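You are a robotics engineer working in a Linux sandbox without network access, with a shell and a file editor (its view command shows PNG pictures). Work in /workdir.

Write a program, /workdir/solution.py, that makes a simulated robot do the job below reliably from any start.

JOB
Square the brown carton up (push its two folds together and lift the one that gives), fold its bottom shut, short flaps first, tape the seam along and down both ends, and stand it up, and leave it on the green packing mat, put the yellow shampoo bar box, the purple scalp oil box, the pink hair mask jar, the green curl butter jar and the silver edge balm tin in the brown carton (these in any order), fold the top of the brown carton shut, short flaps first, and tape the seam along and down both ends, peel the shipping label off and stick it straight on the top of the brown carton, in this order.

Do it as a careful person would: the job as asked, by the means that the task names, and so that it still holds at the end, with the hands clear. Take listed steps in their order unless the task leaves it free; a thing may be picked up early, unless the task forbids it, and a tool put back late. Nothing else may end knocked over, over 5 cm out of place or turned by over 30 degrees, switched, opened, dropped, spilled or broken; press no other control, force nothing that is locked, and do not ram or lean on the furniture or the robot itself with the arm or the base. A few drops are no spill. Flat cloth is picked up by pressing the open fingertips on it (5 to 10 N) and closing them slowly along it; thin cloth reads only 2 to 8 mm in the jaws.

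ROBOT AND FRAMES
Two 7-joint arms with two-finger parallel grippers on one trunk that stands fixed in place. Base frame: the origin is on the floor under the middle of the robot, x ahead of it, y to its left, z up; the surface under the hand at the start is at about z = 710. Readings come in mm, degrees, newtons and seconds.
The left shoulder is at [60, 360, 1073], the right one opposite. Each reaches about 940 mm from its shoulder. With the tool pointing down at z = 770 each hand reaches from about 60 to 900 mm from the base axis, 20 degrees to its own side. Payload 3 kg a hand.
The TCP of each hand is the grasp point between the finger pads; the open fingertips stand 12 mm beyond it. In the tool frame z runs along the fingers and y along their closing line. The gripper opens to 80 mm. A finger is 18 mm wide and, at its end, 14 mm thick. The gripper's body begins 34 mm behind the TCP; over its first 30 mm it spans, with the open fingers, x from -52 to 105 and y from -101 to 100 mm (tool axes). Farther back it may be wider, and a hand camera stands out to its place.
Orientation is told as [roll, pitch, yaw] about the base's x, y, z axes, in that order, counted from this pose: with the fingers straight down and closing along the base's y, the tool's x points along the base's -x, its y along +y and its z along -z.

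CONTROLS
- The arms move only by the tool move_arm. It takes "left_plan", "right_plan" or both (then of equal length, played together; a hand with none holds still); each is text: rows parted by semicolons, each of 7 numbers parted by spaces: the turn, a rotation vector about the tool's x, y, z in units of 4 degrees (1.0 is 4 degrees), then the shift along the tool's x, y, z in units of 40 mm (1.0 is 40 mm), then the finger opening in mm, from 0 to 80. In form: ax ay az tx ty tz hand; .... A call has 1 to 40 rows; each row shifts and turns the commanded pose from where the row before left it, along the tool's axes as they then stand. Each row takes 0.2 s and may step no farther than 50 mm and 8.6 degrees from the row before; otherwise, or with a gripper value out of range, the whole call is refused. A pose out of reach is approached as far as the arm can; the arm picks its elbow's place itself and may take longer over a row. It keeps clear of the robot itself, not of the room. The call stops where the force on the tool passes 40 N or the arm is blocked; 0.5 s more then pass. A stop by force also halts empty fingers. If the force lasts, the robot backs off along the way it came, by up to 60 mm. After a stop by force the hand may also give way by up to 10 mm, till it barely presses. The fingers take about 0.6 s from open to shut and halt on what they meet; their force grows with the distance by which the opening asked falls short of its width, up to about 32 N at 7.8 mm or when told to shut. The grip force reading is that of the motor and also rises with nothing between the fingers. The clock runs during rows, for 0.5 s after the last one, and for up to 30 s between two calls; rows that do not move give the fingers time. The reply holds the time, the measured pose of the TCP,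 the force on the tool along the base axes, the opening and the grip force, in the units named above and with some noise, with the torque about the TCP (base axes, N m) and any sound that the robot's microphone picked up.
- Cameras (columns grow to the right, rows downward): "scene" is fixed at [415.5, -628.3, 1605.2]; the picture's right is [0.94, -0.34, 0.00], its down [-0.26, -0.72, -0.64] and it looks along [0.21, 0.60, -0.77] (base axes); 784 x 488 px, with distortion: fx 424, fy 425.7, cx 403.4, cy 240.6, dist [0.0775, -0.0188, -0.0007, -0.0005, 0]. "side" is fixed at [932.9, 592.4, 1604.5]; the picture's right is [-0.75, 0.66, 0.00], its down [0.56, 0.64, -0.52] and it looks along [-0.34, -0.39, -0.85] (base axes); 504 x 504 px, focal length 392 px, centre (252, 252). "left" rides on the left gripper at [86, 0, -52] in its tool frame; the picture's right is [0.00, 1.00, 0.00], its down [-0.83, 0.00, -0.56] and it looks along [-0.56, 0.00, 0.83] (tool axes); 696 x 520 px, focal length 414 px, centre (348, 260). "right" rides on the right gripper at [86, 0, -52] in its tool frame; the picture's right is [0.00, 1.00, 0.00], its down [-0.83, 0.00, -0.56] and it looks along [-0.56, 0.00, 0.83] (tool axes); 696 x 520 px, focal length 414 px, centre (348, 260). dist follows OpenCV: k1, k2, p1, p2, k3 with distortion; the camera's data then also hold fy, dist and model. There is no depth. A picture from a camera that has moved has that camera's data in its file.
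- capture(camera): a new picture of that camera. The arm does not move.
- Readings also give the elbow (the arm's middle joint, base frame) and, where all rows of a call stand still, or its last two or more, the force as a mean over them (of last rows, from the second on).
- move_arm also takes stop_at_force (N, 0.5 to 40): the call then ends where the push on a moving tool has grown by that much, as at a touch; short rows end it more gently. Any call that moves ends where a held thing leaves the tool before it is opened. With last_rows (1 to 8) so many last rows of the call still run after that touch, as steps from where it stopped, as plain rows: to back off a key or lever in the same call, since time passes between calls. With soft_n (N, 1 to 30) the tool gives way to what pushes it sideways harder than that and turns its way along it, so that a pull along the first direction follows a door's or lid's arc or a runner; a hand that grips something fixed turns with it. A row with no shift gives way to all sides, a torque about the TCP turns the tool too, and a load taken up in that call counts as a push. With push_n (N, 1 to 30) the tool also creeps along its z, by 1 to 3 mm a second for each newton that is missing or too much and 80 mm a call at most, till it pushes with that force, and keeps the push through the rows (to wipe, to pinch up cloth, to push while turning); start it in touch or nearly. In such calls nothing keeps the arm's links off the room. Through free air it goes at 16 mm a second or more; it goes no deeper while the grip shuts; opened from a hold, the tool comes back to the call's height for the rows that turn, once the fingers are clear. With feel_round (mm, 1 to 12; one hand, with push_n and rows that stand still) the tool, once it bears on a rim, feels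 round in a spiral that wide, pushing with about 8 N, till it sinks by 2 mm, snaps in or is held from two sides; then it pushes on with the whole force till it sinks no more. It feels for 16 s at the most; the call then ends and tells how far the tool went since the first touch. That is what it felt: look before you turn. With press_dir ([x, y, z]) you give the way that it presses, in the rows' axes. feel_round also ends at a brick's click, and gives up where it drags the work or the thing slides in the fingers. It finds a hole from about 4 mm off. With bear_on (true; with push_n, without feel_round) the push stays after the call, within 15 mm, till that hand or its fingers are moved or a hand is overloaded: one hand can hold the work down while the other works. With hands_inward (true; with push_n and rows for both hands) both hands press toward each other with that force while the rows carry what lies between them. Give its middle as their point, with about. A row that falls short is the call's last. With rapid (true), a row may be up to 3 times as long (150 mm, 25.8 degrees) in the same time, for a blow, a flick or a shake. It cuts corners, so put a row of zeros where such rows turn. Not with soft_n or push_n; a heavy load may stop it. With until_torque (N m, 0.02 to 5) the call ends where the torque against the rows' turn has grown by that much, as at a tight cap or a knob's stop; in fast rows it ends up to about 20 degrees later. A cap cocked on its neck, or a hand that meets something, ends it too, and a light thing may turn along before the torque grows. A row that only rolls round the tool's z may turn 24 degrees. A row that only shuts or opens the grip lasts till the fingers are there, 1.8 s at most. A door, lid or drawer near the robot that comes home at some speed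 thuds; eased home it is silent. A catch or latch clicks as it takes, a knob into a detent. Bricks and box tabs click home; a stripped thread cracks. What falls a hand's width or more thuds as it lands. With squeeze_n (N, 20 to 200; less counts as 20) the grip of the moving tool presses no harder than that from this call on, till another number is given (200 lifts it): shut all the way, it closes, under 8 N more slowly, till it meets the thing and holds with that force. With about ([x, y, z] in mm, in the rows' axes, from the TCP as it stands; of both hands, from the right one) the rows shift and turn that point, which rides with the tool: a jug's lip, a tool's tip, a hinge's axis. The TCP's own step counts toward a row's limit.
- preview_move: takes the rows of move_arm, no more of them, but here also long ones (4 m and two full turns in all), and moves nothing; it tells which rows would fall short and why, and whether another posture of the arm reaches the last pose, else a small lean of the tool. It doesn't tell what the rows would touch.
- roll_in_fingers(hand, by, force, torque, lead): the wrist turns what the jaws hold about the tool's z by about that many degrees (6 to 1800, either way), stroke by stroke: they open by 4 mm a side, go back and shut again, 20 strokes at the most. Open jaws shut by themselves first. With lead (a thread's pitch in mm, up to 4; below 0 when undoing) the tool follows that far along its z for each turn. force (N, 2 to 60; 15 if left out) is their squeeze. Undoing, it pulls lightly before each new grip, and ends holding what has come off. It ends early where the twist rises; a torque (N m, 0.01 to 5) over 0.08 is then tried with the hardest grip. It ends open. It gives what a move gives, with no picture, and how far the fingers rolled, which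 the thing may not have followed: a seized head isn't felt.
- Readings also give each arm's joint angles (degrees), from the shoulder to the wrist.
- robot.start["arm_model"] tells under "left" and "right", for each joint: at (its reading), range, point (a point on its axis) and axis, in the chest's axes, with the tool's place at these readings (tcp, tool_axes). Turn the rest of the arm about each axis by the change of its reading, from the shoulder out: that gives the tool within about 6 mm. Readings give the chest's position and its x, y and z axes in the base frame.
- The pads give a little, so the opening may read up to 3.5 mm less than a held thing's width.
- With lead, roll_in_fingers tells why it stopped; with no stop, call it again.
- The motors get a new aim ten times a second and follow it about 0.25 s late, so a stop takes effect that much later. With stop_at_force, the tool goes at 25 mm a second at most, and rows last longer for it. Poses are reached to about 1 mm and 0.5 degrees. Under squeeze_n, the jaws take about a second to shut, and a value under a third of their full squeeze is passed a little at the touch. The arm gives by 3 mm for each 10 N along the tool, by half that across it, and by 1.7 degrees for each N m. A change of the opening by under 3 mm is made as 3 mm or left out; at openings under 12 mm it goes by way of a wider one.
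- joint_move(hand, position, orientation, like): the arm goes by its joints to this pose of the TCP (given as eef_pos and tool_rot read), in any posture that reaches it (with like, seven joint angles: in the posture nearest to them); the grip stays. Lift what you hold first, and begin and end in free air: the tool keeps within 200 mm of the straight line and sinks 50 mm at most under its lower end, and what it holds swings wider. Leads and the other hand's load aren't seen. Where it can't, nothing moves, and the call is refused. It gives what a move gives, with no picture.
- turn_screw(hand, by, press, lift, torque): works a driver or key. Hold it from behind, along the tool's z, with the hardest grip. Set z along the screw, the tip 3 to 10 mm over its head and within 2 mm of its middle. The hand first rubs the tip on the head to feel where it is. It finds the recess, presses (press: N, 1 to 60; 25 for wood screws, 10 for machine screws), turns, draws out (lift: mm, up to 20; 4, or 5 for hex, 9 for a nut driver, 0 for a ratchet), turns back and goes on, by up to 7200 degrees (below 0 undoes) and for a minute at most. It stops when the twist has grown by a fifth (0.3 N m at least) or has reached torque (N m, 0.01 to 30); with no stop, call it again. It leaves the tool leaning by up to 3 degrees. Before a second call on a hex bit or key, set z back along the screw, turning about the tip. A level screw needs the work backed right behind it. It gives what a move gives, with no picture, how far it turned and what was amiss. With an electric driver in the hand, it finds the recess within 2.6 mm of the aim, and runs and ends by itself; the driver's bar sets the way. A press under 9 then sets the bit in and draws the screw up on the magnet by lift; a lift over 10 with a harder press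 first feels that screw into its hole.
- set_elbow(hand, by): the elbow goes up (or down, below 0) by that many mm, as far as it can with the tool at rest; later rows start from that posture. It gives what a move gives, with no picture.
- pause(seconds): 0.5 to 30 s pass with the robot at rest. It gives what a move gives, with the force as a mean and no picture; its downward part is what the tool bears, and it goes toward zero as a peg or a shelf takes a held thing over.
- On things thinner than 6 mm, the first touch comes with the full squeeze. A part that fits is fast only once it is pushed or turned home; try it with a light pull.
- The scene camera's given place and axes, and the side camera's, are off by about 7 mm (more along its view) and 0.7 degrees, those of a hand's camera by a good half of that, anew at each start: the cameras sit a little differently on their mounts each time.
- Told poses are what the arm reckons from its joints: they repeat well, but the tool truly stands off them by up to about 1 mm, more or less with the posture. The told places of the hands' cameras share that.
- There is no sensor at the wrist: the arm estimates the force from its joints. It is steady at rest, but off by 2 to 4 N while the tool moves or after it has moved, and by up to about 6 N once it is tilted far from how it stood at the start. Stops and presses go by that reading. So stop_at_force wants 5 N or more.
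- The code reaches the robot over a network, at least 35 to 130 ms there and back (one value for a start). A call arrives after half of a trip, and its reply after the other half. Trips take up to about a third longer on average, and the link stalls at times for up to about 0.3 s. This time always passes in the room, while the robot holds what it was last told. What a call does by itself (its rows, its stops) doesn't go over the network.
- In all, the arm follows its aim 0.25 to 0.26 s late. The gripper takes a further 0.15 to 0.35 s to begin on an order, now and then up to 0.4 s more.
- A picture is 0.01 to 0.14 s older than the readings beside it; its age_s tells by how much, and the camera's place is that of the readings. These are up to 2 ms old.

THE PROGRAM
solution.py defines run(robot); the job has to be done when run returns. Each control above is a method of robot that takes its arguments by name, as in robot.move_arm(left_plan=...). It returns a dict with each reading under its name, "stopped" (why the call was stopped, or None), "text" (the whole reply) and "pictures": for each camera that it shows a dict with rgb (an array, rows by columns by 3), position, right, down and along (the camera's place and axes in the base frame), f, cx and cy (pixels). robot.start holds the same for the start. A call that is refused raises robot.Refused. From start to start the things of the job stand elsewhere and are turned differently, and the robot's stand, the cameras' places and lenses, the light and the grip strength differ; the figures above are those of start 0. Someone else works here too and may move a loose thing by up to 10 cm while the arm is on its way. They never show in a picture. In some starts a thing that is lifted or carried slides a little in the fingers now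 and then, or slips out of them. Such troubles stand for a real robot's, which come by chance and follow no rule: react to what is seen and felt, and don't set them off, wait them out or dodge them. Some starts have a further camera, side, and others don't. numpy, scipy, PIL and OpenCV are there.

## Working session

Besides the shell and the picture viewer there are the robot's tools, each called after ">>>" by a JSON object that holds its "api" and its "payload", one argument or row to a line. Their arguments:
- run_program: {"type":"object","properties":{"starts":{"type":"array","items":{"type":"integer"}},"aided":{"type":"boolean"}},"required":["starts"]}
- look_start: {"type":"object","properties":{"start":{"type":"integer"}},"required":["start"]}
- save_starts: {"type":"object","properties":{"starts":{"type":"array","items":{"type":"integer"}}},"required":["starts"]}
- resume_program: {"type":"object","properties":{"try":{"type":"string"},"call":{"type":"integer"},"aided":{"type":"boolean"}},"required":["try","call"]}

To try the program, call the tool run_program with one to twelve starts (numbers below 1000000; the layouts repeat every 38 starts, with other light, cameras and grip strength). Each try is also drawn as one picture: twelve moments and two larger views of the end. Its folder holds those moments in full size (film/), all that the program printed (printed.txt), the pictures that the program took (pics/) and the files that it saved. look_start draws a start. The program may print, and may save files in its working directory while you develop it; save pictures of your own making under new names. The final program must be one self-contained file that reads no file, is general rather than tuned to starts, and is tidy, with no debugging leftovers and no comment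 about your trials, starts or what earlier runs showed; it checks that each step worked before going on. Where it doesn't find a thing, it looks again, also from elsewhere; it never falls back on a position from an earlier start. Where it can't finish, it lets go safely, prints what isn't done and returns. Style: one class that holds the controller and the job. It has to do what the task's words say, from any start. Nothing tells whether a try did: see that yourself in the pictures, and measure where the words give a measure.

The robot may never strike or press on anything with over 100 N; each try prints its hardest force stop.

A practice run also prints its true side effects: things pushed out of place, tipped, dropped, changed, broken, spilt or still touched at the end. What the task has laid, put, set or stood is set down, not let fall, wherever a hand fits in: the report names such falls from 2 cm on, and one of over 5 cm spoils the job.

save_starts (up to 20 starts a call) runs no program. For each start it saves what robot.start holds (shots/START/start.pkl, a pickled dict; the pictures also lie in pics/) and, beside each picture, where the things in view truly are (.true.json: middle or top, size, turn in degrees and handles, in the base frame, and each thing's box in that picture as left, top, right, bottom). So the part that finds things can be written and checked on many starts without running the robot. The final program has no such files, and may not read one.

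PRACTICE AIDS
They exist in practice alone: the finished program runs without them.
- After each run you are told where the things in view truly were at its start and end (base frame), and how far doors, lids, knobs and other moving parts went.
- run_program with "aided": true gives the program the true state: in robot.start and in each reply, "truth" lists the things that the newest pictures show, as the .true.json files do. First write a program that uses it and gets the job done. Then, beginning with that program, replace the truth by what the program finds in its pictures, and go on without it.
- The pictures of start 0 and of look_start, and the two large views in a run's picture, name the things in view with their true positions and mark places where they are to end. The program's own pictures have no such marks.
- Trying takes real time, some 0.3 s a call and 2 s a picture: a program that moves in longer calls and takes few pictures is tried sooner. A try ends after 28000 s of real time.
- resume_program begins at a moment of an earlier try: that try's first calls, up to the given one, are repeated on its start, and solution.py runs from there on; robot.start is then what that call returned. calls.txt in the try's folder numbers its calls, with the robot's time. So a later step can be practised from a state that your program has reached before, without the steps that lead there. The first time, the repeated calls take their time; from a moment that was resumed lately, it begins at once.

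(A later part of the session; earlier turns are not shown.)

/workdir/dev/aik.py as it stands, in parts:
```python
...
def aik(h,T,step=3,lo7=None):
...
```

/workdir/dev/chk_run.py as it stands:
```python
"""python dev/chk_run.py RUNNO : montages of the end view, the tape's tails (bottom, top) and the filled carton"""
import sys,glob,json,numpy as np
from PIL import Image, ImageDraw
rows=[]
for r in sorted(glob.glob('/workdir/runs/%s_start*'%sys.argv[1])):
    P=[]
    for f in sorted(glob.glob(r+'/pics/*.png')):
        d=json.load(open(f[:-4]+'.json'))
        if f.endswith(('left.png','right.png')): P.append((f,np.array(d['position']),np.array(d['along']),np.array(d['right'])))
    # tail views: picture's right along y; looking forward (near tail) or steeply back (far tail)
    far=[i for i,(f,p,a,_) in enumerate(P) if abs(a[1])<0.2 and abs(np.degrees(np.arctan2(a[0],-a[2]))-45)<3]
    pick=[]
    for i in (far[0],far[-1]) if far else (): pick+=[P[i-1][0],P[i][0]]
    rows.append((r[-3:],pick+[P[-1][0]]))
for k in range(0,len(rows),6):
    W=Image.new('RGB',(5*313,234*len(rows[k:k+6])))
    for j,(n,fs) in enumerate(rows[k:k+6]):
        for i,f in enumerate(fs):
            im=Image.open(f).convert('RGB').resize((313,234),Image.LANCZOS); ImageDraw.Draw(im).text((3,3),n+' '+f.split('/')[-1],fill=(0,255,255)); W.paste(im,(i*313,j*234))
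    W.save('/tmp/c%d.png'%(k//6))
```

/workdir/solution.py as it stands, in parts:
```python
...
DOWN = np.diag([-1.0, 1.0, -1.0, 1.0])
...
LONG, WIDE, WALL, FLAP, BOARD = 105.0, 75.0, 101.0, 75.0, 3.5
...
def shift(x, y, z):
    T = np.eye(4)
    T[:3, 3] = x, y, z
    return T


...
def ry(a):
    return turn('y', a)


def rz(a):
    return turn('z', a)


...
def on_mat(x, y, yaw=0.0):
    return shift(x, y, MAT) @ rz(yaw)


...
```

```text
Interrupted, as a hand did not get where it was sent (out of reach).
Interrupted, as a hand did not get where it was sent (out of reach).
Interrupted, as a hand did not get where it was sent (out of reach).
Stopped, as a hand did not get where it was sent (out of reach). Not done: square the carton up, fold the bottom, tape the bottom, stand the carton up, put the goods in, fold the top, tape the top, stick the label on, leave the carton on the mat.

start 227: the program ran to its end; ended at 851 s after 449 calls; force stops 0; side effects: none; picture: runs/099_start227/film.png
truly, at the start (base frame, mm): brown carton middle [584.0, -130.0, 716.0], turned -162.0 degrees; green packing mat top [660.0, 5.0, 712.0], turned -90.0 degrees; yellow shampoo bar box middle [660.0, 373.0, 725.0], turned 159.0 degrees; brown carton inside top [568.0, -88.0, 792.0], turned -162.0 degrees; purple scalp oil box middle [809.0, 385.0, 727.0], turned 53.0 degrees; pink hair mask jar middle [403.0, 196.0, 731.0], turned 80.0 degrees; green curl butter jar middle [712.0, 282.0, 731.0], turned -123.0 degrees; silver edge balm tin middle [610.0, 282.0, 724.0], turned 76.0 degrees; shipping label middle [671.0, -444.0, 785.0], turned -93.0 degrees; brown carton left top flap middle [638.0, -202.0, 724.0], turned to 0.0 degrees (shut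 90.0, open 0.0); brown carton left wall middle [612.0, -121.0, 723.0], turned to 2.0 degrees (shut 90.0, open 0.0); brown carton front top flap middle [610.0, -215.0, 717.0], turned to -0.0 degrees (shut 90.0, open 0.0); brown carton back top flap middle [467.0, -260.0, 721.0], turned to 0.0 degrees (shut 90.0, open 0.0); brown carton left bottom flap middle [587.0, -40.0, 722.0], turned to 0.0 degrees (shut 90.0, open 0.0); red tape gun middle [683.0, -294.0, 739.0], turned -1.0 degrees; brown carton back wall middle [441.0, -175.0, 721.0], turned to 178.0 degrees (shut 90.0, open 0.0)
truly, at the end (base frame, mm): brown carton middle [642.0, -138.0, 764.0], turned 177.0 degrees; green packing mat top [660.0, 5.0, 712.0], turned -90.0 degrees; yellow shampoo bar box middle [576.0, -49.0, 734.0], turned -93.0 degrees; brown carton inside top [646.0, -61.0, 720.0], turned 177.0 degrees; purple scalp oil box middle [652.0, -53.0, 774.0], turned 84.0 degrees; green curl butter jar middle [583.0, -49.0, 770.0], turned -35.0 degrees; shipping label middle [641.0, -92.0, 817.0], turned -93.0 degrees; brown carton front top flap middle [644.0, -99.0, 815.0], turned to 90.3 degrees (shut 90.0, open 0.0); brown carton back top flap middle [641.0, -22.0, 815.0], turned to 90.1 degrees (shut 90.0, open 0.0); brown carton back wall middle [643.0, 16.0, 764.0], turned to 92.6 degrees (shut 90.0, open 0.0); red tape gun middle [694.0, -297.0, 739.0], turned 0.0 degrees; brown carton right top flap middle [574.0, -56.0, 811.0], turned to 89.9 degrees (shut 90.0, open 0.0); brown carton left top flap middle [711.0, -65.0, 811.0], turned to 89.9 degrees (shut 90.0, open 0.0); label feeder middle [696.0, -446.0, 747.0], turned -93.0 degrees; brown carton right wall middle [536.0, -56.0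, 764.0], turned to 87.4 degrees (shut 90.0, open 0.0); brown carton back bottom flap middle [641.0, -22.0, 714.0], turned to 90.0 degrees (shut 90.0, open 0.0)
truly, parts that move: brown carton left top flap turns from 90 (shut) to 0 (open) degrees: 0 at the start, -141.7 to 129.1 on the way, 89.9 at the end; brown carton left wall turns from 90 (shut) to 0 (open) degrees: 2 at the start, 2 to 135 on the way, 87.4 at the end; brown carton front top flap turns from 90 (shut) to 0 (open) degrees: -0 at the start, -34.3 to 90.5 on the way, 90.3 at the end; brown carton back top flap turns from 90 (shut) to 0 (open) degrees: 0 at the start, -34.4 to 90.4 on the way, 90.1 at the end; brown carton left bottom flap turns from 90 (shut) to 0 (open) degrees: 0 at the start, 0 to 155.2 on the way, 89.7 at the end; brown carton back wall turns from 90 (shut) to 0 (open) degrees: 178 at the start, 45 to 178 on the way, 92.6 at the end; brown carton front bottom flap turns from 90 (shut) to 0 (open) degrees: -0 at the start, -1.3 to 90.3 on the way, 90 at the end; brown carton back bottom flap turns from 90 (shut) to 0 (open) degrees: 0 at the start, -2 to 90.3 on the way, 90 at the end
The carton is packed, taped and labelled.

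start 228: the program ran to its end; ended at 878 s after 460 calls; force stops 0; side effects: none; picture: runs/099_start228/film.png
truly, at the start (base frame, mm): brown carton middle [675.0, 123.0, 714.0], turned -85.0 degrees; green packing mat top [660.0, 55.0, 712.0], turned -90.0 degrees; yellow shampoo bar box middle [687.0, 489.0, 725.0], turned -23.0 degrees; brown carton inside top [631.0, 119.0, 790.0], turned -85.0 degrees; purple scalp oil box middle [729.0, 383.0, 727.0], turned -65.0 degrees; pink hair mask jar middle [592.0, 341.0, 731.0], turned 34.0 degrees; green curl butter jar middle [403.0, 332.0, 731.0], turned 111.0 degrees; silver edge balm tin middle [920.0, 211.0, 724.0], turned 70.0 degrees; shipping label middle [705.0, -417.0, 785.0], turned -95.0 degrees; brown carton left bottom flap middle [588.0, 145.0, 720.0], turned to 0.0 degrees (shut 90.0, open 0.0); brown carton left wall middle [672.0, 153.0, 720.0], turned to 2.0 degrees (shut 90.0, open 0.0); brown carton back bottom flap middle [600.0, -34.0, 723.0], turned to 0.0 degrees (shut 90.0, open 0.0); brown carton right bottom flap middle [607.0, -64.0, 716.0], turned to -0.0 degrees (shut 90.0, open 0.0); brown carton front bottom flap middle [587.0, 115.0, 714.0], turned to 0.0 degrees (shut 90.0, open 0.0); brown carton left top flap middle [757.0, 161.0, 720.0], turned to 0.0 degrees (shut 90.0, open 0.0); brown carton back wall middle [689.0, -26.0, 723.0], turned to 178.0 degrees (shut 90.0, open 0.0)
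truly, at the end (base frame, mm): brown carton middle [638.0, -103.0, 764.0], turned 178.0 degrees; green packing mat top [660.0, 55.0, 712.0], turned -90.0 degrees; brown carton inside top [640.0, -26.0, 720.0], turned 178.0 degrees; pink hair mask jar middle [641.0, -20.0, 736.0], turned 123.0 degrees; green curl butter jar middle [576.0, -17.0, 770.0], turned -160.0 degrees; silver edge balm tin middle [703.0, -19.0, 733.0], turned 54.0 degrees; shipping label middle [635.0, -57.0, 817.0], turned -92.0 degrees; brown carton back top flap middle [635.0, 13.0, 815.0], turned to 90.1 degrees (shut 90.0, open 0.0); brown carton front top flap middle [639.0, -64.0, 815.0], turned to 90.2 degrees (shut 90.0, open 0.0); red tape gun middle [624.0, -246.0, 739.0], turned -1.0 degrees; brown carton back wall middle [636.0, 51.0, 764.0], turned to 92.6 degrees (shut 90.0, open 0.0); brown carton right top flap middle [568.0, -22.0, 811.0], turned to 89.9 degrees (shut 90.0, open 0.0); brown carton left top flap middle [706.0, -30.0, 811.0], turned to 89.9 degrees (shut 90.0, open 0.0); label feeder middle [731.0, -419.0, 747.0], turned -95.0 degrees; brown carton right wall middle [530.0, -22.0, 764.0], turned to 87.4 degrees (shut 90.0, open 0.0); brown carton back bottom flap middle [635.0, 13.0, 714.0], turned to 90.0 degrees (shut 90.0, open 0.0)
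truly, parts that move: brown carton left bottom flap turns from 90 (shut) to 0 (open) degrees: 0 at the start, 0 to 154 on the way, 89.7 at the end; brown carton left wall turns from 90 (shut) to 0 (open) degrees: 2 at the start, 2 to 135 on the way, 87.4 at the end; brown carton back bottom flap turns from 90 (shut) to 0 (open) degrees: 0 at the start, -1.2 to 90.3 on the way, 90 at the end; brown carton right bottom flap turns from 90 (shut) to 0 (open) degrees: -0 at the start, -0 to 151 on the way, 89.7 at the end; brown carton front bottom flap turns from 90 (shut) to 0 (open) degrees: 0 at the start, -1.2 to 90.3 on the way, 90 at the end; brown carton left top flap turns from 90 (shut) to 0 (open) degrees: 0 at the start, -142 to 133.3 on the way, 89.9 at the end; brown carton back wall turns from 90 (shut) to 0 (open) degrees: 178 at the start, 45 to 178 on the way, 92.6 at the end; brown carton right wall turns from 90 (shut) to 0 (open) degrees: 2 at the start, 2 to 135 on the way, 87.4 at the end
The carton is packed, taped and labelled.

start 229: the program ran to its end; ended at 982 s after 510 calls; force stops 0; side effects: none; picture: runs/099_start229/film.png
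truly, at the start (base frame, mm): green packing mat top [760.0, 155.0, 712.0], turned -90.0 degrees; yellow shampoo bar box middle [585.0, 519.0, 725.0], turned 135.0 degrees; brown carton inside top [673.0, 281.0, 790.0], turned -147.0 degrees; purple scalp oil box middle [792.0, 544.0, 727.0], turned -161.0 degrees; pink hair mask jar middle [881.0, 450.0, 731.0], turned 81.0 degrees; green curl butter jar middle [654.0, 613.0, 731.0], turned 45.0 degrees; silver edge balm tin middle [782.0, 408.0, 724.0], turned 80.0 degrees; shipping label middle [651.0, -298.0, 785.0], turned -99.0 degrees; brown carton back top flap middle [620.0, 87.0, 723.0], turned to 0.0 degrees (shut 90.0, open 0.0); brown carton back wall middle [571.0, 162.0, 723.0], turned to 178.0 degrees (shut 90.0, open 0.0); brown carton front top flap middle [745.0, 169.0, 714.0], turned to 0.0 degrees (shut 90.0, open 0.0); brown carton left top flap middle [769.0, 188.0, 720.0], turned to 0.0 degrees (shut 90.0, open 0.0); red tape gun middle [806.0, -146.0, 739.0], turned -4.0 degrees; brown carton back bottom flap middle [523.0, 236.0, 723.0], turned to 0.0 degrees (shut 90.0, open 0.0); brown carton right bottom flap middle [500.0, 216.0, 716.0], turned to -0.0 degrees (shut 90.0, open 0.0); brown carton left wall middle [722.0, 260.0, 720.0], turned to 2.0 degrees (shut 90.0, open 0.0)
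truly, at the end (base frame, mm): brown carton middle [737.0, -7.0, 764.0], turned 177.0 degrees; green packing mat top [760.0, 155.0, 712.0], turned -90.0 degrees; yellow shampoo bar box middle [670.0, 83.0, 734.0], turned -92.0 degrees; brown carton inside top [741.0, 70.0, 720.0], turned 177.0 degrees; purple scalp oil box middle [742.0, 77.0, 774.0], turned 87.0 degrees; pink hair mask jar middle [742.0, 75.0, 736.0], turned -39.0 degrees; green curl butter jar middle [676.0, 80.0, 770.0], turned -96.0 degrees; silver edge balm tin middle [803.0, 76.0, 733.0], turned 168.0 degrees; shipping label middle [737.0, 42.0, 817.0], turned -92.0 degrees; brown carton front top flap middle [739.0, 31.0, 815.0], turned to 90.2 degrees (shut 90.0, open 0.0); brown carton back top flap middle [736.0, 109.0, 815.0], turned to 90.1 degrees (shut 90.0, open 0.0); label feeder middle [677.0, -302.0, 747.0], turned -99.0 degrees; brown carton right top flap middle [669.0, 75.0, 811.0], turned to 89.9 degrees (shut 90.0, open 0.0); brown carton back wall middle [738.0, 147.0, 764.0], turned to 92.5 degrees (shut 90.0, open 0.0); red tape gun middle [808.0, -156.0, 739.0], turned -1.0 degrees; brown carton right wall middle [631.0, 75.0, 764.0], turned to 87.5 degrees (shut 90.0, open 0.0)
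truly, parts that move: brown carton back top flap turns from 90 (shut) to 0 (open) degrees: 0 at the start, -34 to 90.3 on the way, 90.1 at the end; brown carton back wall turns from 90 (shut) to 0 (open) degrees: 178 at the start, 45 to 178 on the way, 92.5 at the end; brown carton front top flap turns from 90 (shut) to 0 (open) degrees: 0 at the start, -34.1 to 90.5 on the way, 90.2 at the end; brown carton left top flap turns from 90 (shut) to 0 (open) degrees: 0 at the start, -141.2 to 128.8 on the way, 89.9 at the end; brown carton back bottom flap turns from 90 (shut) to 0 (open) degrees: 0 at the start, -1.9 to 90.3 on the way, 90 at the end; brown carton right bottom flap turns from 90 (shut) to 0 (open) degrees: -0 at the start, -0 to 148.4 on the way, 89.7 at the end; brown carton left wall turns from 90 (shut) to 0 (open) degrees: 2 at the start, 2 to 135 on the way, 87.5 at the end; brown carton front bottom flap turns from 90 (shut) to 0 (open) degrees: 0 at the start, -1.2 to 90.3 on the way, 90 at the end
Interrupted, as a hand did not get where it was sent (stopped in row 3 (right hand): the held thing left the tool; the commanded pose is now the measured one).
Interrupted, as a hand did not get where it was sent (stopped in row 14 (left hand): the held thing left the tool; the commanded pose is now the measured one).
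Interrupted, as a hand did not get where it was sent (out of reach).
The carton is packed, taped and labelled.

start 230: the program ran to its end; ended at 858 s after 442 calls; force stops 0; side effects: none; picture: runs/099_start230/film.png
truly, at the start (base frame, mm): brown carton middle [637.0, 166.0, 714.0], turned -97.0 degrees; green packing mat top [610.0, 105.0, 712.0], turned -90.0 degrees; yellow shampoo bar box middle [767.0, 472.0, 725.0], turned 104.0 degrees; brown carton inside top [593.0, 172.0, 790.0], turned -97.0 degrees; purple scalp oil box middle [629.0, 429.0, 727.0], turned -55.0 degrees; pink hair mask jar middle [377.0, 135.0, 731.0], turned -26.0 degrees; green curl butter jar middle [537.0, 554.0, 731.0], turned 9.0 degrees; silver edge balm tin middle [344.0, 316.0, 724.0], turned -122.0 degrees; shipping label middle [611.0, -358.0, 785.0], turned -96.0 degrees; brown carton back bottom flap middle [530.0, 29.0, 723.0], turned to 0.0 degrees (shut 90.0, open 0.0); brown carton right bottom flap middle [530.0, -1.0, 716.0], turned to -0.0 degrees (shut 90.0, open 0.0); red tape gun middle [555.0, -191.0, 739.0], turned -3.0 degrees; brown carton right wall middle [614.0, -13.0, 716.0], turned to 2.0 degrees (shut 90.0, open 0.0); brown carton back wall middle [618.0, 17.0, 723.0], turned to 178.0 degrees (shut 90.0, open 0.0); brown carton right top flap middle [698.0, -23.0, 716.0], turned to -0.0 degrees (shut 90.0, open 0.0); brown carton back top flap middle [706.0, 6.0, 723.0], turned to 0.0 degrees (shut 90.0, open 0.0)
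truly, at the end (base frame, mm): brown carton middle [610.0, -48.0, 764.0], turned 179.0 degrees; green packing mat top [610.0, 105.0, 712.0], turned -90.0 degrees; brown carton inside top [611.0, 28.0, 720.0], turned 179.0 degrees; purple scalp oil box middle [615.0, 35.0, 774.0], turned 90.0 degrees; pink hair mask jar middle [613.0, 37.0, 736.0], turned 63.0 degrees; green curl butter jar middle [547.0, 38.0, 770.0], turned 98.0 degrees; silver edge balm tin middle [674.0, 35.0, 733.0], turned -31.0 degrees; shipping label middle [611.0, -3.0, 817.0], turned -91.0 degrees; red tape gun middle [556.0, -191.0, 739.0], turned -2.0 degrees; brown carton front top flap middle [610.0, -10.0, 815.0], turned to 90.2 degrees (shut 90.0, open 0.0); brown carton back top flap middle [608.0, 67.0, 815.0], turned to 90.1 degrees (shut 90.0, open 0.0); brown carton back wall middle [609.0, 105.0, 764.0], turned to 91.0 degrees (shut 90.0, open 0.0); brown carton right top flap middle [541.0, 30.0, 811.0], turned to 89.9 degrees (shut 90.0, open 0.0); label feeder middle [637.0, -361.0, 747.0], turned -96.0 degrees; brown carton left top flap middle [678.0, 27.0, 811.0], turned to 89.9 degrees (shut 90.0, open 0.0); brown carton right wall middle [502.0, 30.0, 764.0], turned to 89.0 degrees (shut 90.0, open 0.0)
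truly, parts that move: brown carton back bottom flap turns from 90 (shut) to 0 (open) degrees: 0 at the start, -2 to 90.5 on the way, 90 at the end; brown carton right bottom flap turns from 90 (shut) to 0 (open) degrees: -0 at the start, -0 to 155.8 on the way, 89.7 at the end; brown carton right wall turns from 90 (shut) to 0 (open) degrees: 2 at the start, 2 to 135 on the way, 89 at the end; brown carton back wall turns from 90 (shut) to 0 (open) degrees: 178 at the start, 45 to 178 on the way, 91 at the end; brown carton right top flap turns from 90 (shut) to 0 (open) degrees: -0 at the start, -142.4 to 104.7 on the way, 89.9 at the end; brown carton back top flap turns from 90 (shut) to 0 (open) degrees: 0 at the start, -34 to 90.3 on the way, 90.1 at the end; brown carton left bottom flap turns from 90 (shut) to 0 (open) degrees: 0 at the start, 0 to 149.8 on the way, 89.7 at the end; brown carton front bottom flap turns from 90 (shut) to 0 (open) degrees: 0 at the start, -1.4 to 90.5 on the way, 90 at the end
The carton is packed, taped and labelled.

start 231: the program ran to its end; ended at 844 s after 433 calls; force stops 0; side effects: none; picture: runs/099_start231/film.png
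truly, at the start (base frame, mm): brown carton middle [625.0, 136.0, 714.0], turned -84.0 degrees; green packing mat top [610.0, 105.0, 712.0], turned -90.0 degrees; yellow shampoo bar box middle [650.0, 475.0, 725.0], turned 120.0 degrees; brown carton inside top [580.0, 131.0, 790.0], turned -84.0 degrees; purple scalp oil box middle [739.0, 345.0, 728.0], turned 96.0 degrees; pink hair mask jar middle [489.0, 379.0, 731.0], turned -72.0 degrees; green curl butter jar middle [755.0, 495.0, 731.0], turned -111.0 degrees; silver edge balm tin middle [624.0, 353.0, 724.0], turned -87.0 degrees; shipping label middle [552.0, -367.0, 785.0], turned -92.0 degrees; brown carton back wall middle [641.0, -14.0, 723.0], turned to 178.0 degrees (shut 90.0, open 0.0); brown carton back bottom flap middle [552.0, -23.0, 723.0], turned to 0.0 degrees (shut 90.0, open 0.0); brown carton right bottom flap middle [559.0, -53.0, 716.0], turned to -0.0 degrees (shut 90.0, open 0.0); brown carton back top flap middle [729.0, -4.0, 723.0], turned to 0.0 degrees (shut 90.0, open 0.0); brown carton right top flap middle [728.0, -34.0, 716.0], turned to -0.0 degrees (shut 90.0, open 0.0); brown carton front bottom flap middle [536.0, 126.0, 714.0], turned to 0.0 degrees (shut 90.0, open 0.0); red tape gun middle [615.0, -194.0, 739.0], turned -8.0 degrees
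truly, at the end (base frame, mm): brown carton middle [612.0, -49.0, 764.0], turned -180.0 degrees; green packing mat top [610.0, 105.0, 712.0], turned -90.0 degrees; yellow shampoo bar box middle [543.0, 37.0, 734.0], turned -89.0 degrees; brown carton inside top [612.0, 27.0, 720.0], turned -180.0 degrees; purple scalp oil box middle [617.0, 35.0, 774.0], turned 87.0 degrees; pink hair mask jar middle [613.0, 37.0, 736.0], turned 17.0 degrees; green curl butter jar middle [547.0, 37.0, 770.0], turned -21.0 degrees; silver edge balm tin middle [672.0, 34.0, 733.0], turned -12.0 degrees; shipping label middle [599.0, -3.0, 817.0], turned -90.0 degrees; brown carton back top flap middle [605.0, 66.0, 815.0], turned to 90.2 degrees (shut 90.0, open 0.0); brown carton front top flap middle [612.0, -11.0, 815.0], turned to 90.3 degrees (shut 90.0, open 0.0); red tape gun middle [613.0, -202.0, 739.0], turned -8.0 degrees; brown carton back wall middle [605.0, 104.0, 764.0], turned to 92.6 degrees (shut 90.0, open 0.0); brown carton right top flap middle [540.0, 29.0, 811.0], turned to 89.9 degrees (shut 90.0, open 0.0); label feeder middle [578.0, -367.0, 747.0], turned -92.0 degrees; brown carton left top flap middle [677.0, 26.0, 811.0], turned to 89.9 degrees (shut 90.0, open 0.0)
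truly, parts that move: brown carton back wall turns from 90 (shut) to 0 (open) degrees: 178 at the start, 45 to 178 on the way, 92.6 at the end; brown carton back bottom flap turns from 90 (shut) to 0 (open) degrees: 0 at the start, -2.5 to 90.4 on the way, 90 at the end; brown carton right bottom flap turns from 90 (shut) to 0 (open) degrees: -0 at the start, -0 to 155.2 on the way, 89.7 at the end; brown carton back top flap turns from 90 (shut) to 0 (open) degrees: 0 at the start, -34.2 to 90.3 on the way, 90.2 at the end; brown carton right top flap turns from 90 (shut) to 0 (open) degrees: -0 at the start, -140.7 to 104.5 on the way, 89.9 at the end; brown carton front bottom flap turns from 90 (shut) to 0 (open) degrees: 0 at the start, -1.3 to 90.3 on the way, 90 at the end; brown carton left bottom flap turns from 90 (shut) to 0 (open) degrees: 0 at the start, 0 to 153.1 on the way, 89.7 at the end; brown carton left wall turns from 90 (shut) to 0 (open) degrees: 2 at the start, 2 to 135 on the way, 87.4 at the end
Interrupted, as the hand missed the purple box.
The carton is packed, taped and labelled.

start 232: the program ran to its end; ended at 938 s after 494 calls; force stops 1, the hardest at 40 N; side effects: none; picture: runs/099_start232/film.png
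truly, at the start (base frame, mm): brown carton middle [503.0, -34.0, 715.0], turned -174.0 degrees; green packing mat top [610.0, -45.0, 712.0], turned -90.0 degrees; yellow shampoo bar box middle [499.0, 333.0, 725.0], turned -167.0 degrees; brown carton inside top [496.0, 10.0, 792.0], turned -174.0 degrees; purple scalp oil box middle [753.0, 285.0, 727.0], turned 96.0 degrees; pink hair mask jar middle [686.0, 390.0, 731.0], turned -170.0 degrees; green curl butter jar middle [460.0, 235.0, 731.0], turned -87.0 degrees; silver edge balm tin middle [614.0, 210.0, 724.0], turned -23.0 degrees; shipping label middle [511.0, -518.0, 785.0], turned -91.0 degrees; brown carton left top flap middle [541.0, -116.0, 723.0], turned to 0.0 degrees (shut 90.0, open 0.0); brown carton front top flap middle [512.0, -123.0, 715.0], turned to 0.2 degrees (shut 90.0, open 0.0); brown carton left wall middle [533.0, -31.0, 723.0], turned to 2.0 degrees (shut 90.0, open 0.0); carton leaflet middle [894.0, -138.0, 843.0], turned -98.0 degrees; red tape gun middle [598.0, -348.0, 739.0], turned 1.0 degrees; brown carton left bottom flap middle [525.0, 53.0, 722.0], turned to 0.0 degrees (shut 90.0, open 0.0); brown carton front bottom flap middle [494.0, 54.0, 715.0], turned to 0.0 degrees (shut 90.0, open 0.0)
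truly, at the end (base frame, mm): brown carton middle [615.0, -141.0, 764.0], turned 179.0 degrees; green packing mat top [610.0, -45.0, 712.0], turned -90.0 degrees; yellow shampoo bar box middle [546.0, -51.0, 734.0], turned -91.0 degrees; brown carton inside top [616.0, -65.0, 720.0], turned 179.0 degrees; purple scalp oil box middle [622.0, -56.0, 774.0], turned -95.0 degrees; pink hair mask jar middle [618.0, -53.0, 736.0], turned -80.0 degrees; green curl butter jar middle [550.0, -53.0, 770.0], turned 3.0 degrees; silver edge balm tin middle [676.0, -56.0, 733.0], turned 66.0 degrees; shipping label middle [617.0, -98.0, 817.0], turned -90.0 degrees; brown carton back top flap middle [610.0, -26.0, 815.0], turned to 90.2 degrees (shut 90.0, open 0.0); brown carton front top flap middle [616.0, -103.0, 815.0], turned to 90.3 degrees (shut 90.0, open 0.0); red tape gun middle [598.0, -357.0, 739.0], turned 0.0 degrees; brown carton back wall middle [611.0, 12.0, 764.0], turned to 92.6 degrees (shut 90.0, open 0.0); brown carton right top flap middle [544.0, -62.0, 811.0], turned to 89.9 degrees (shut 90.0, open 0.0); brown carton left top flap middle [682.0, -67.0, 811.0], turned to 89.9 degrees (shut 90.0, open 0.0); label feeder middle [537.0, -519.0, 747.0], turned -91.0 degrees
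truly, parts that move: brown carton left top flap turns from 90 (shut) to 0 (open) degrees: 0 at the start, -141.2 to 129.9 on the way, 89.9 at the end; brown carton front top flap turns from 90 (shut) to 0 (open) degrees: 0.2 at the start, -34.4 to 90.7 on the way, 90.3 at the end; brown carton left wall turns from 90 (shut) to 0 (open) degrees: 2 at the start, 2 to 134.6 on the way, 87.4 at the end; brown carton left bottom flap turns from 90 (shut) to 0 (open) degrees: 0 at the start, 0 to 153 on the way, 89.7 at the end; brown carton front bottom flap turns from 90 (shut) to 0 (open) degrees: 0 at the start, -1.3 to 90.3 on the way, 90 at the end; brown carton back bottom flap turns from 90 (shut) to 0 (open) degrees: 0 at the start, -2.4 to 90.4 on the way, 90 at the end; brown carton right bottom flap turns from 90 (shut) to 0 (open) degrees: 0 at the start, 0 to 155.9 on the way, 89.7 at the end; brown carton back wall turns from 90 (shut) to 0 (open) degrees: 178 at the start, 45.4 to 178 on the way, 92.6 at the end
Interrupted, as the folds did not give.
Interrupted, as a hand did not get where it was sent (stopped in row 10 (left hand): the held thing left the tool; the commanded pose is now the measured one).
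The carton is packed, taped and labelled.

start 233: the program ran to its end; ended at 892 s after 470 calls; force stops 0; side effects: none; picture: runs/099_start233/film.png
truly, at the start (base frame, mm): brown carton middle [580.0, 96.0, 714.0], turned -147.0 degrees; green packing mat top [660.0, 55.0, 712.0], turned -90.0 degrees; yellow shampoo bar box middle [673.0, 339.0, 725.0], turned 61.0 degrees; brown carton inside top [555.0, 134.0, 791.0], turned -147.0 degrees; purple scalp oil box middle [375.0, 311.0, 727.0], turned -103.0 degrees; pink hair mask jar middle [553.0, 406.0, 731.0], turned -117.0 degrees; green curl butter jar middle [680.0, 501.0, 731.0], turned 107.0 degrees; silver edge balm tin middle [779.0, 321.0, 724.0], turned 168.0 degrees; shipping label middle [718.0, -403.0, 785.0], turned -78.0 degrees; brown carton back top flap middle [503.0, -60.0, 723.0], turned to 0.0 degrees (shut 90.0, open 0.0); brown carton right top flap middle [476.0, -73.0, 716.0], turned to -0.0 degrees (shut 90.0, open 0.0); brown carton back wall middle [454.0, 14.0, 723.0], turned to 178.0 degrees (shut 90.0, open 0.0); brown carton right wall middle [429.0, -2.0, 716.0], turned to 2.0 degrees (shut 90.0, open 0.0); brown carton front top flap middle [628.0, 22.0, 714.0], turned to 0.0 degrees (shut 90.0, open 0.0); brown carton left top flap middle [651.0, 42.0, 720.0], turned to 0.0 degrees (shut 90.0, open 0.0); brown carton back bottom flap middle [406.0, 89.0, 723.0], turned to 0.0 degrees (shut 90.0, open 0.0)
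truly, at the end (base frame, mm): brown carton middle [640.0, -104.0, 764.0], turned 178.0 degrees; green packing mat top [660.0, 55.0, 712.0], turned -90.0 degrees; yellow shampoo bar box middle [573.0, -18.0, 734.0], turned 88.0 degrees; brown carton inside top [643.0, -28.0, 720.0], turned 178.0 degrees; purple scalp oil box middle [646.0, -8.0, 774.0], turned -88.0 degrees; pink hair mask jar middle [643.0, -19.0, 736.0], turned -28.0 degrees; green curl butter jar middle [579.0, -18.0, 770.0], turned -167.0 degrees; shipping label middle [638.0, -59.0, 817.0], turned -92.0 degrees; brown carton back top flap middle [637.0, 11.0, 815.0], turned to 90.1 degrees (shut 90.0, open 0.0); brown carton front top flap middle [641.0, -66.0, 815.0], turned to 90.2 degrees (shut 90.0, open 0.0); brown carton back wall middle [638.0, 49.0, 764.0], turned to 92.6 degrees (shut 90.0, open 0.0); red tape gun middle [702.0, -248.0, 739.0], turned -1.0 degrees; brown carton right top flap middle [571.0, -24.0, 811.0], turned to 89.9 degrees (shut 90.0, open 0.0); brown carton left top flap middle [708.0, -31.0, 811.0], turned to 89.9 degrees (shut 90.0, open 0.0); label feeder middle [744.0, -397.0, 747.0], turned -78.0 degrees; brown carton right wall middle [533.0, -24.0, 764.0], turned to 87.4 degrees (shut 90.0, open 0.0)
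truly, parts that move: brown carton back top flap turns from 90 (shut) to 0 (open) degrees: 0 at the start, -34.3 to 90.3 on the way, 90.1 at the end; brown carton right top flap turns from 90 (shut) to 0 (open) degrees: -0 at the start, -143.5 to 104.5 on the way, 89.9 at the end; brown carton back wall turns from 90 (shut) to 0 (open) degrees: 178 at the start, 45 to 178 on the way, 92.6 at the end; brown carton right wall turns from 90 (shut) to 0 (open) degrees: 2 at the start, 2 to 135 on the way, 87.4 at the end; brown carton front top flap turns from 90 (shut) to 0 (open) degrees: 0 at the start, -33.6 to 90.6 on the way, 90.2 at the end; brown carton left top flap turns from 90 (shut) to 0 (open) degrees: 0 at the start, -140.7 to 130.3 on the way, 89.9 at the end; brown carton back bottom flap turns from 90 (shut) to 0 (open) degrees: 0 at the start, -1.9 to 90.3 on the way, 90 at the end; brown carton front bottom flap turns from 90 (shut) to 0 (open) degrees: 0 at the start, -1.1 to 90.3 on the way, 90 at the end
Interrupted, as the hand missed the green jar.
Interrupted, as a hand did not get where it was sent (stopped in row 7 (right hand): the held thing left the tool; the commanded pose is now the measured one).
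The carton is packed, taped and labelled.

start 234: the program ran to its end; ended at 1023 s after 538 calls; force stops 3, the hardest at 40 N; side effects: none; picture: runs/099_start234/film.png
truly, at the start (base frame, mm): brown carton middle [487.0, -74.0, 714.0], turned 135.0 degrees; green packing mat top [610.0, 5.0, 712.0], turned -90.0 degrees; yellow shampoo bar box middle [410.0, 311.0, 725.0], turned -150.0 degrees; brown carton inside top [517.0, -43.0, 791.0], turned 135.0 degrees; purple scalp oil box middle [760.0, 350.0, 727.0], turned -71.0 degrees; pink hair mask jar middle [713.0, 249.0, 731.0], turned -4.0 degrees; green curl butter jar middle [621.0, 450.0, 731.0], turned -30.0 degrees; silver edge balm tin middle [534.0, 427.0, 724.0], turned -2.0 degrees; shipping label middle [503.0, -446.0, 785.0], turned -79.0 degrees; red tape gun middle [566.0, -275.0, 739.0], turned -1.0 degrees; brown carton left wall middle [508.0, -95.0, 721.0], turned to 2.0 degrees (shut 90.0, open 0.0); brown carton left bottom flap middle [568.0, -36.0, 722.0], turned to 0.0 degrees (shut 90.0, open 0.0); brown carton left top flap middle [447.0, -155.0, 720.0], turned to 0.0 degrees (shut 90.0, open 0.0); brown carton front bottom flap middle [550.0, -12.0, 715.0], turned to 0.0 degrees (shut 90.0, open 0.0); brown carton back bottom flap middle [444.0, 95.0, 723.0], turned to 0.0 degrees (shut 90.0, open 0.0); brown carton front top flap middle [424.0, -137.0, 713.0], turned to 0.1 degrees (shut 90.0, open 0.0)
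truly, at the end (base frame, mm): brown carton middle [610.0, -130.0, 764.0], turned -179.0 degrees; green packing mat top [610.0, 5.0, 712.0], turned -90.0 degrees; yellow shampoo bar box middle [539.0, -49.0, 734.0], turned -89.0 degrees; brown carton inside top [609.0, -53.0, 720.0], turned -179.0 degrees; purple scalp oil box middle [616.0, -47.0, 774.0], turned 88.0 degrees; pink hair mask jar middle [610.0, -47.0, 736.0], turned 87.0 degrees; green curl butter jar middle [544.0, -49.0, 770.0], turned 61.0 degrees; silver edge balm tin middle [666.0, -45.0, 733.0], turned 89.0 degrees; shipping label middle [610.0, -82.0, 817.0], turned -89.0 degrees; brown carton back top flap middle [606.0, -15.0, 815.0], turned to 90.1 degrees (shut 90.0, open 0.0); brown carton front top flap middle [609.0, -92.0, 815.0], turned to 90.3 degrees (shut 90.0, open 0.0); red tape gun middle [572.0, -279.0, 739.0], turned -1.0 degrees; brown carton back wall middle [605.0, 23.0, 764.0], turned to 91.0 degrees (shut 90.0, open 0.0); brown carton right top flap middle [539.0, -54.0, 811.0], turned to 90.0 degrees (shut 90.0, open 0.0); label feeder middle [528.0, -441.0, 747.0], turned -79.0 degrees; brown carton left top flap middle [676.0, -53.0, 811.0], turned to 90.0 degrees (shut 90.0, open 0.0)
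truly, parts that move: brown carton left wall turns from 90 (shut) to 0 (open) degrees: 2 at the start, 2 to 135 on the way, 89 at the end; brown carton left bottom flap turns from 90 (shut) to 0 (open) degrees: 0 at the start, 0 to 149 on the way, 89.7 at the end; brown carton left top flap turns from 90 (shut) to 0 (open) degrees: 0 at the start, -132.8 to 132.7 on the way, 90 at the end; brown carton front bottom flap turns from 90 (shut) to 0 (open) degrees: 0 at the start, -1.2 to 90.5 on the way, 90 at the end; brown carton back bottom flap turns from 90 (shut) to 0 (open) degrees: 0 at the start, -2.1 to 90.5 on the way, 90 at the end; brown carton front top flap turns from 90 (shut) to 0 (open) degrees: 0.1 at the start, -34.2 to 91 on the way, 90.3 at the end; brown carton right bottom flap turns from 90 (shut) to 0 (open) degrees: -0 at the start, -0.1 to 153.7 on the way, 89.7 at the end; brown carton back wall turns from 90 (shut) to 0 (open) degrees: 178 at the start, 45 to 178 on the way, 91 at the end
Interrupted, as a hand did not get where it was sent (stopped in row 6 (left hand): the force on the tool passed its limit at 40 N (the readings are from after the stop) (hand on the other arm); the commanded pose is now the measured one).
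Interrupted, as the hand missed the purple box.
Interrupted, as a hand did not get where it was sent (stopped in row 10 (left hand): the force on the tool passed its limit at 40 N (the readings are from after the stop); the commanded pose is now the measured one).
The carton is packed, taped and labelled.

start 235: the program ran to its end; ended at 895 s after 458 calls; force stops 0; side effects: none; picture: runs/099_start235/film.png
truly, at the start (base frame, mm): green packing mat top [710.0, 105.0, 712.0], turned -90.0 degrees; yellow shampoo bar box middle [610.0, 415.0, 725.0], turned 122.0 degrees; brown carton inside top [788.0, 229.0, 790.0], turned 167.0 degrees; purple scalp oil box middle [736.0, 415.0, 727.0], turned -127.0 degrees; pink hair mask jar middle [468.0, 290.0, 731.0], turned -50.0 degrees; green curl butter jar middle [587.0, 560.0, 731.0], turned -163.0 degrees; silver edge balm tin middle [893.0, 416.0, 724.0], turned 170.0 degrees; shipping label middle [662.0, -341.0, 785.0], turned -97.0 degrees; brown carton back top flap middle [612.0, 133.0, 723.0], turned to 0.0 degrees (shut 90.0, open 0.0); brown carton right top flap middle [584.0, 144.0, 716.0], turned to -0.0 degrees (shut 90.0, open 0.0); brown carton right bottom flap middle [622.0, 309.0, 716.0], turned to -0.0 degrees (shut 90.0, open 0.0); brown carton right wall middle [602.0, 226.0, 716.0], turned to 2.0 degrees (shut 90.0, open 0.0); brown carton back bottom flap middle [652.0, 306.0, 723.0], turned to 0.0 degrees (shut 90.0, open 0.0); brown carton back wall middle [632.0, 220.0, 723.0], turned to 178.0 degrees (shut 90.0, open 0.0); brown carton front top flap middle [758.0, 99.0, 714.0], turned to 0.0 degrees (shut 90.0, open 0.0); brown carton left top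 flap middle [788.0, 96.0, 720.0], turned to 0.0 degrees (shut 90.0, open 0.0)
truly, at the end (base frame, mm): brown carton middle [688.0, -53.0, 764.0], turned 177.0 degrees; green packing mat top [710.0, 105.0, 712.0], turned -90.0 degrees; yellow shampoo bar box middle [623.0, 35.0, 734.0], turned -92.0 degrees; brown carton inside top [691.0, 23.0, 720.0], turned 177.0 degrees; purple scalp oil box middle [695.0, 33.0, 774.0], turned -95.0 degrees; green curl butter jar middle [626.0, 32.0, 770.0], turned -75.0 degrees; silver edge balm tin middle [752.0, 37.0, 733.0], turned 35.0 degrees; shipping label middle [686.0, -9.0, 817.0], turned -92.0 degrees; brown carton front top flap middle [690.0, -15.0, 815.0], turned to 90.2 degrees (shut 90.0, open 0.0); brown carton back top flap middle [687.0, 62.0, 815.0], turned to 90.1 degrees (shut 90.0, open 0.0); brown carton back wall middle [688.0, 100.0, 764.0], turned to 92.5 degrees (shut 90.0, open 0.0); label feeder middle [688.0, -344.0, 747.0], turned -97.0 degrees; brown carton right top flap middle [619.0, 28.0, 811.0], turned to 89.9 degrees (shut 90.0, open 0.0); brown carton left top flap middle [757.0, 19.0, 811.0], turned to 89.9 degrees (shut 90.0, open 0.0); red tape gun middle [783.0, -195.0, 739.0], turned -4.0 degrees; brown carton right wall middle [581.0, 28.0, 764.0], turned to 87.5 degrees (shut 90.0, open 0.0)
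truly, parts that move: brown carton back top flap turns from 90 (shut) to 0 (open) degrees: 0 at the start, -34.2 to 90.3 on the way, 90.1 at the end; brown carton right top flap turns from 90 (shut) to 0 (open) degrees: -0 at the start, -141.6 to 104 on the way, 89.9 at the end; brown carton right bottom flap turns from 90 (shut) to 0 (open) degrees: -0 at the start, -0 to 153.8 on the way, 89.7 at the end; brown carton right wall turns from 90 (shut) to 0 (open) degrees: 2 at the start, 2 to 135 on the way, 87.5 at the end; brown carton back bottom flap turns from 90 (shut) to 0 (open) degrees: 0 at the start, -2 to 90.3 on the way, 90 at the end; brown carton back wall turns from 90 (shut) to 0 (open) degrees: 178 at the start, 45 to 178 on the way, 92.5 at the end; brown carton front top flap turns from 90 (shut) to 0 (open) degrees: 0 at the start, -34.4 to 90.6 on the way, 90.2 at the end; brown carton left top flap turns from 90 (shut) to 0 (open) degrees: 0 at the start, -141.3 to 129.6 on the way, 89.9 at the end
The carton is packed, taped and labelled.
```

```bash
cd /workdir; cmp solution.py v/src_1515/solution.py && echo same; python dev/chk_run.py 099; sed -n 22,90p runs/099_start226/calls.txt | tr '\n' ';'; ls runs/099_start226/pics | grep png | tr '\n' ' '
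```

```text
same
22 31.5 s move_arm;23 34.7 s move_arm;24 35.8 s move_arm;25 37.4 s move_arm;26 39.0 s move_arm;27 39.0 s capture;28 39.1 s capture;29 41.7 s move_arm;30 43.1 s move_arm;31 45.0 s move_arm;32 47.8 s move_arm;33 50.6 s move_arm;34 58.5 s move_arm;35 63.1 s pause;36 68.7 s move_arm;37 70.2 s move_arm;38 71.2 s move_arm;39 72.6 s move_arm;40 74.0 s move_arm;41 74.0 s capture;42 74.1 s capture;43 78.0 s move_arm;44 79.6 s move_arm;45 81.2 s pause;46 82.5 s move_arm;47 83.7 s move_arm;48 84.8 s move_arm;49 88.5 s move_arm;50 88.5 s capture;51 88.6 s capture;52 92.6 s move_arm;53 94.1 s move_arm;54 95.7 s pause;55 97.2 s move_arm;56 98.0 s move_arm;57 99.2 s move_arm;58 102.4 s move_arm;59 102.4 s capture;60 102.5 s capture;61 106.5 s move_arm;62 108.1 s move_arm;63 109.6 s pause;64 111.0 s move_arm;65 112.2 s move_arm;66 113.3 s move_arm;67 116.8 s move_arm;68 116.9 s capture;69 117.0 s capture;70 121.1 s move_arm;71 122.7 s move_arm;72 124.2 s pause;73 125.6 s move_arm;74 126.8 s move_arm;75 127.9 s move_arm;76 131.4 s move_arm;77 131.5 s capture;78 131.6 s capture;79 135.5 s move_arm;80 137.1 s move_arm;81 138.6 s pause;82 140.0 s move_arm;83 140.7 s move_arm;84 141.9 s move_arm;85 145.1 s move_arm;86 145.2 s capture;87 145.3 s capture;88 147.3 s pause;89 148.3 s move_arm;90 149.3 s move_arm;000_left.png 000_right.png 000_scene.png 000_side.png 002_left.png 004_left.png 007_right.png 009_right.png 013_right.png 015_right.png 018_right.png 021_left.png 022_right.png 032_left.png 033_right.png 051_left.png 052_right.png 062_left.png 063_right.png 073_left.png 074_right.png 084_left.png 085_right.png 095_left.png 096_right.png 106_left.png 107_right.png 
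```

View /workdir/runs/099_start226/film.png

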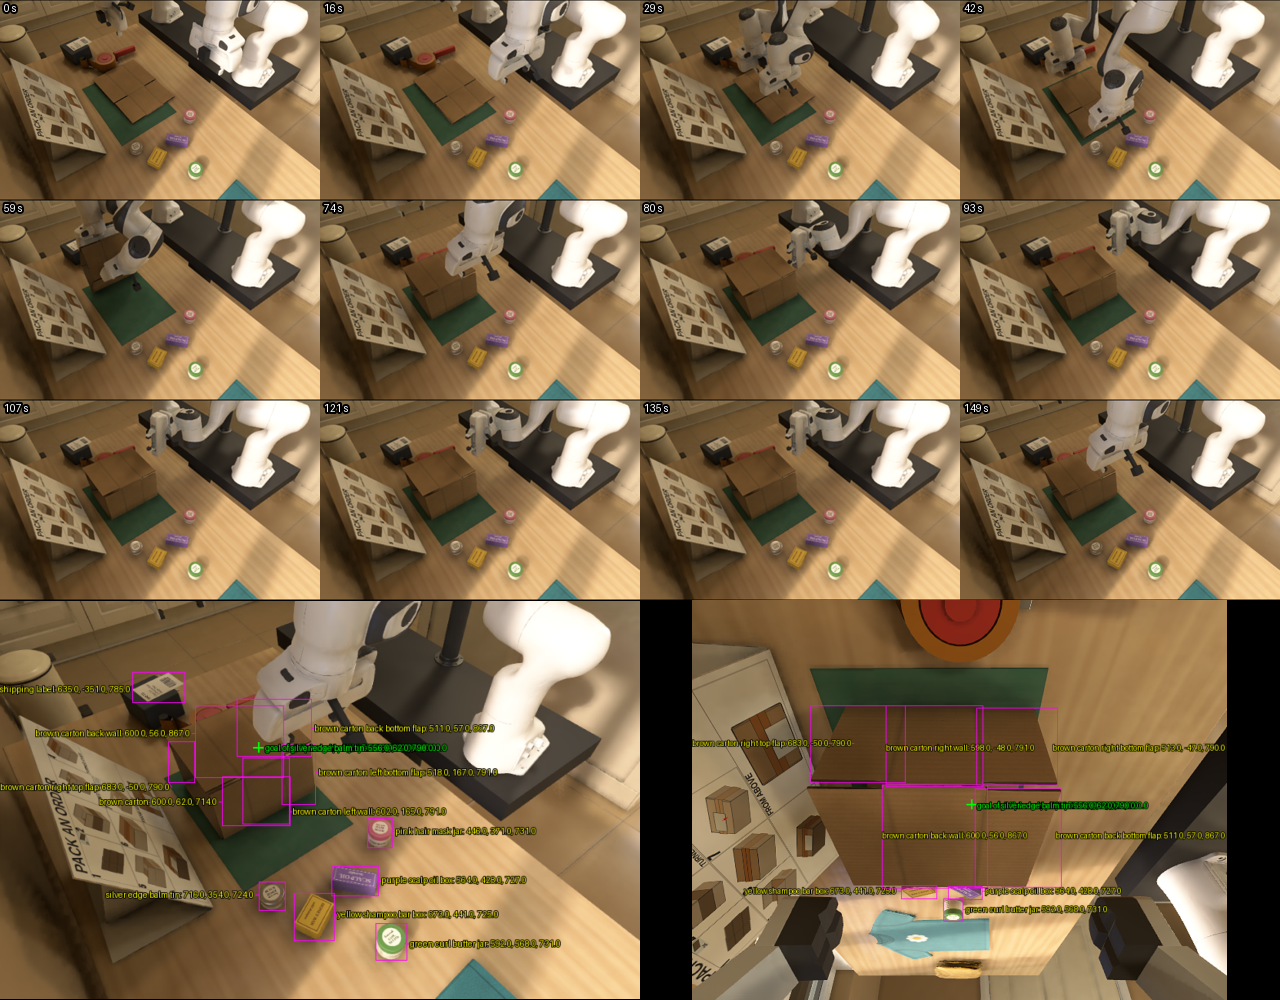

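```bash
cd /workdir; cat > dev/y21.py <<'E'
import sys; sys.path.insert(0,'/workdir/dev'); sys.path.insert(0,'/workdir')
from solution import *
import aik
def path(x,y,yaw,psi=20,back=50,pitch=-90):
    C=on_mat(x,y,yaw); middle=C@shift(0,0,WIDE+BOARD)
    grip=shift(-108,-4,WIDE+BOARD/2)@rz(psi)@ry(pitch)@rz(-90)@DOWN
    return [middle@shift(-back,0,80)@grip, middle@shift(-back,0,0)@grip, middle@grip]
if __name__=='__main__':
  for x,y in ((587,62),(600,62),(605,62),(620,62),(600,-40),(600,10),(600,110),(640,10),(690,110)):
    print(x,y,end=' | ')
    for T in path(x,y,-1):
        Q,m=aik.aik('left',T,2); k=(np.abs(Q[:,0])<110)&(np.abs(Q[:,2])<110); Q,m=Q[k],m[k]
        print('%.0f'%m.max() if len(m) else 'none', Q[m.argmax()].round().astype(int).tolist() if len(m) else '',end=' ')
    print()
E
python dev/y21.py; grep -h "stand_bottom_up" runs/092_start17*/log.txt | cut -c1-150 | head -12; grep -h -A1 "stand_bottom_up.*reach" runs/0[89]*/log.txt | cut -c1-260 | head -20
```

```text
587 62 | 30 [60, 15, 4, 144, -97, 89, 69] 35 [50, 29, 14, 139, -100, 95, 77] 40 [77, 32, -19, 134, -97, 78, 77] 
600 62 | 31 [71, 15, -9, 143, -97, 85, 69] 36 [58, 29, 4, 138, -99, 90, 77] 41 [82, 34, -25, 133, -97, 74, 77] 
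605 62 | 31 [75, 16, -13, 143, -97, 83, 69] 36 [61, 29, 1, 138, -99, 88, 77] 41 [83, 35, -27, 133, -96, 73, 77] 
620 62 | 33 [82, 18, -22, 141, -97, 80, 69] 38 [69, 30, -9, 136, -98, 84, 77] 43 [61, 32, -7, 131, -104, 82, 75] 
600 -40 | 47 [43, 28, 26, 127, -99, 98, 61] 52 [42, 41, 27, 122, -103, 103, 67] 54 [44, 41, 20, 118, -106, 97, 65] 
600 10 | 39 [52, 21, 14, 135, -97, 92, 65] 44 [67, 33, -2, 130, -95, 88, 73] 48 [60, 35, 0, 126, -100, 86, 71] 
600 110 | 24 [103, 15, -44, 150, -97, 77, 73] 30 [102, 35, -40, 144, -91, 68, 83] 35 [100, 40, -45, 139, -95, 62, 83] 
640 10 | 42 [82, 24, -22, 132, -95, 78, 65] 47 [55, 34, 6, 127, -102, 90, 71] 52 [39, 38, 18, 122, -111, 93, 67] 
690 110 | 35 [106, 32, -59, 139, -100, 58, 75] 39 [63, 31, -15, 135, -108, 78, 79] 44 [36, 33, 7, 130, -119, 85, 73] 
 110 #61 stand_bottom_up:1155 [481,3,947] F[2,-1,-2] M-0.18 o49.7 | [479,-398,1031] F[-1,0,0] M-0.01 o79.8 C[642,8,714] y-90 t0 lw=88 rw=88 
 112 #62 stand_bottom_up:1156 [530,2,867] F[0,0,0] M-0.15 o49.7 | [479,-398,1031] F[0,0,-1] M0.01 o79.8 C[642,8,714] y-90 t0 lw=88 rw=88 
 119 #64 stand_bottom_up:1163 [706,55,957] F[1,-1,0] M0.05 o3.1 | [479,-398,1031] F[-1,-1,-2] M-0.02 o79.8 C[556,63,839] y-90 t87 bbf=-2 lw=87 rw=87 
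 122 #66 stand_bottom_up:1165 [705,55,949] F[0,-2,0] M-0.01 o40.2 | [479,-398,1031] F[0,-2,-2] M-0.1 o79.8 C[552,63,838] y-90 t90 lw=87 rw=87 
 124 #67 stand_bottom_up:1166 [656,74,1009] F[0,-2,0] M0.02 o40.2 | [479,-398,1031] F[0,-1,0] M-0.1 o79.8 C[552,63,838] y-90 t90 lw=87 rw=87 
 127 #68 stand_bottom_up:1168 [450,490,1100] F[1,0,-1] M0.19 o40.2 | [479,-398,1031] F[-1,0,-2] M-0.13 o79.8 C[552,63,838] y-90 t90 rw=87 
  98 #50 stand_bottom_up:1155 [451,-30,946] F[-3,-2,0] M0.07 o49.7 | [481,-397,1030] F[1,-1,0] M0.11 o79.7 C[606,-36,714] y-91 t0 lw=87 rw=87 
 100 #51 stand_bottom_up:1156 [501,-33,865] F[-4,-2,0] M-0.02 o49.7 | [481,-398,1030] F[1,-1,0] M0.03 o79.7 C[606,-36,714] y-91 t0 lw=87 rw=87 
 108 #53 stand_bottom_up:1163 [678,55,955] F[0,1,-1] M-0.18 o3.2 | [481,-398,1030] F[1,0,0] M0.11 o79.7 C[529,58,843] y-90 t87 bbf=-2 lw=87 rw=87 
 110 #55 stand_bottom_up:1165 [678,55,946] F[-1,0,0] M-0.11 o40.3 | [481,-398,1030] F[1,0,0] M0.08 o79.7 C[526,62,838] y-90 t90 lw=86 rw=86 
 112 #56 stand_bottom_up:1166 [629,74,1007] F[0,0,1] M-0.09 o40.3 | [481,-398,1030] F[1,-1,0] M-0.06 o79.7 C[526,62,838] y-90 t90 lw=86 rw=86 
 115 #57 stand_bottom_up:1168 [450,489,1102] F[-1,1,1] M-0.16 o40.3 | [481,-397,1030] F[0,-1,1] M0.01 o79.7 C[526,62,838] y-90 t90 lw=86 rw=86 
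  81 #44 stand_bottom_up:1064 [447,104,867] F[-2,1,-2] M-0.06 o49.5 | [480,-399,1030] F[-1,1,1] M0.06 o79.7 C[598,113,714] y-90 t0 lw=87 rw=87 left hand out of reach, approached as far as the arm can: row 5 (row 5: the arm would meet the robot's body; short by
      q [-34,-97,118,150,0,15,29] [9,-19,-14,145,-6,54,-91]
```

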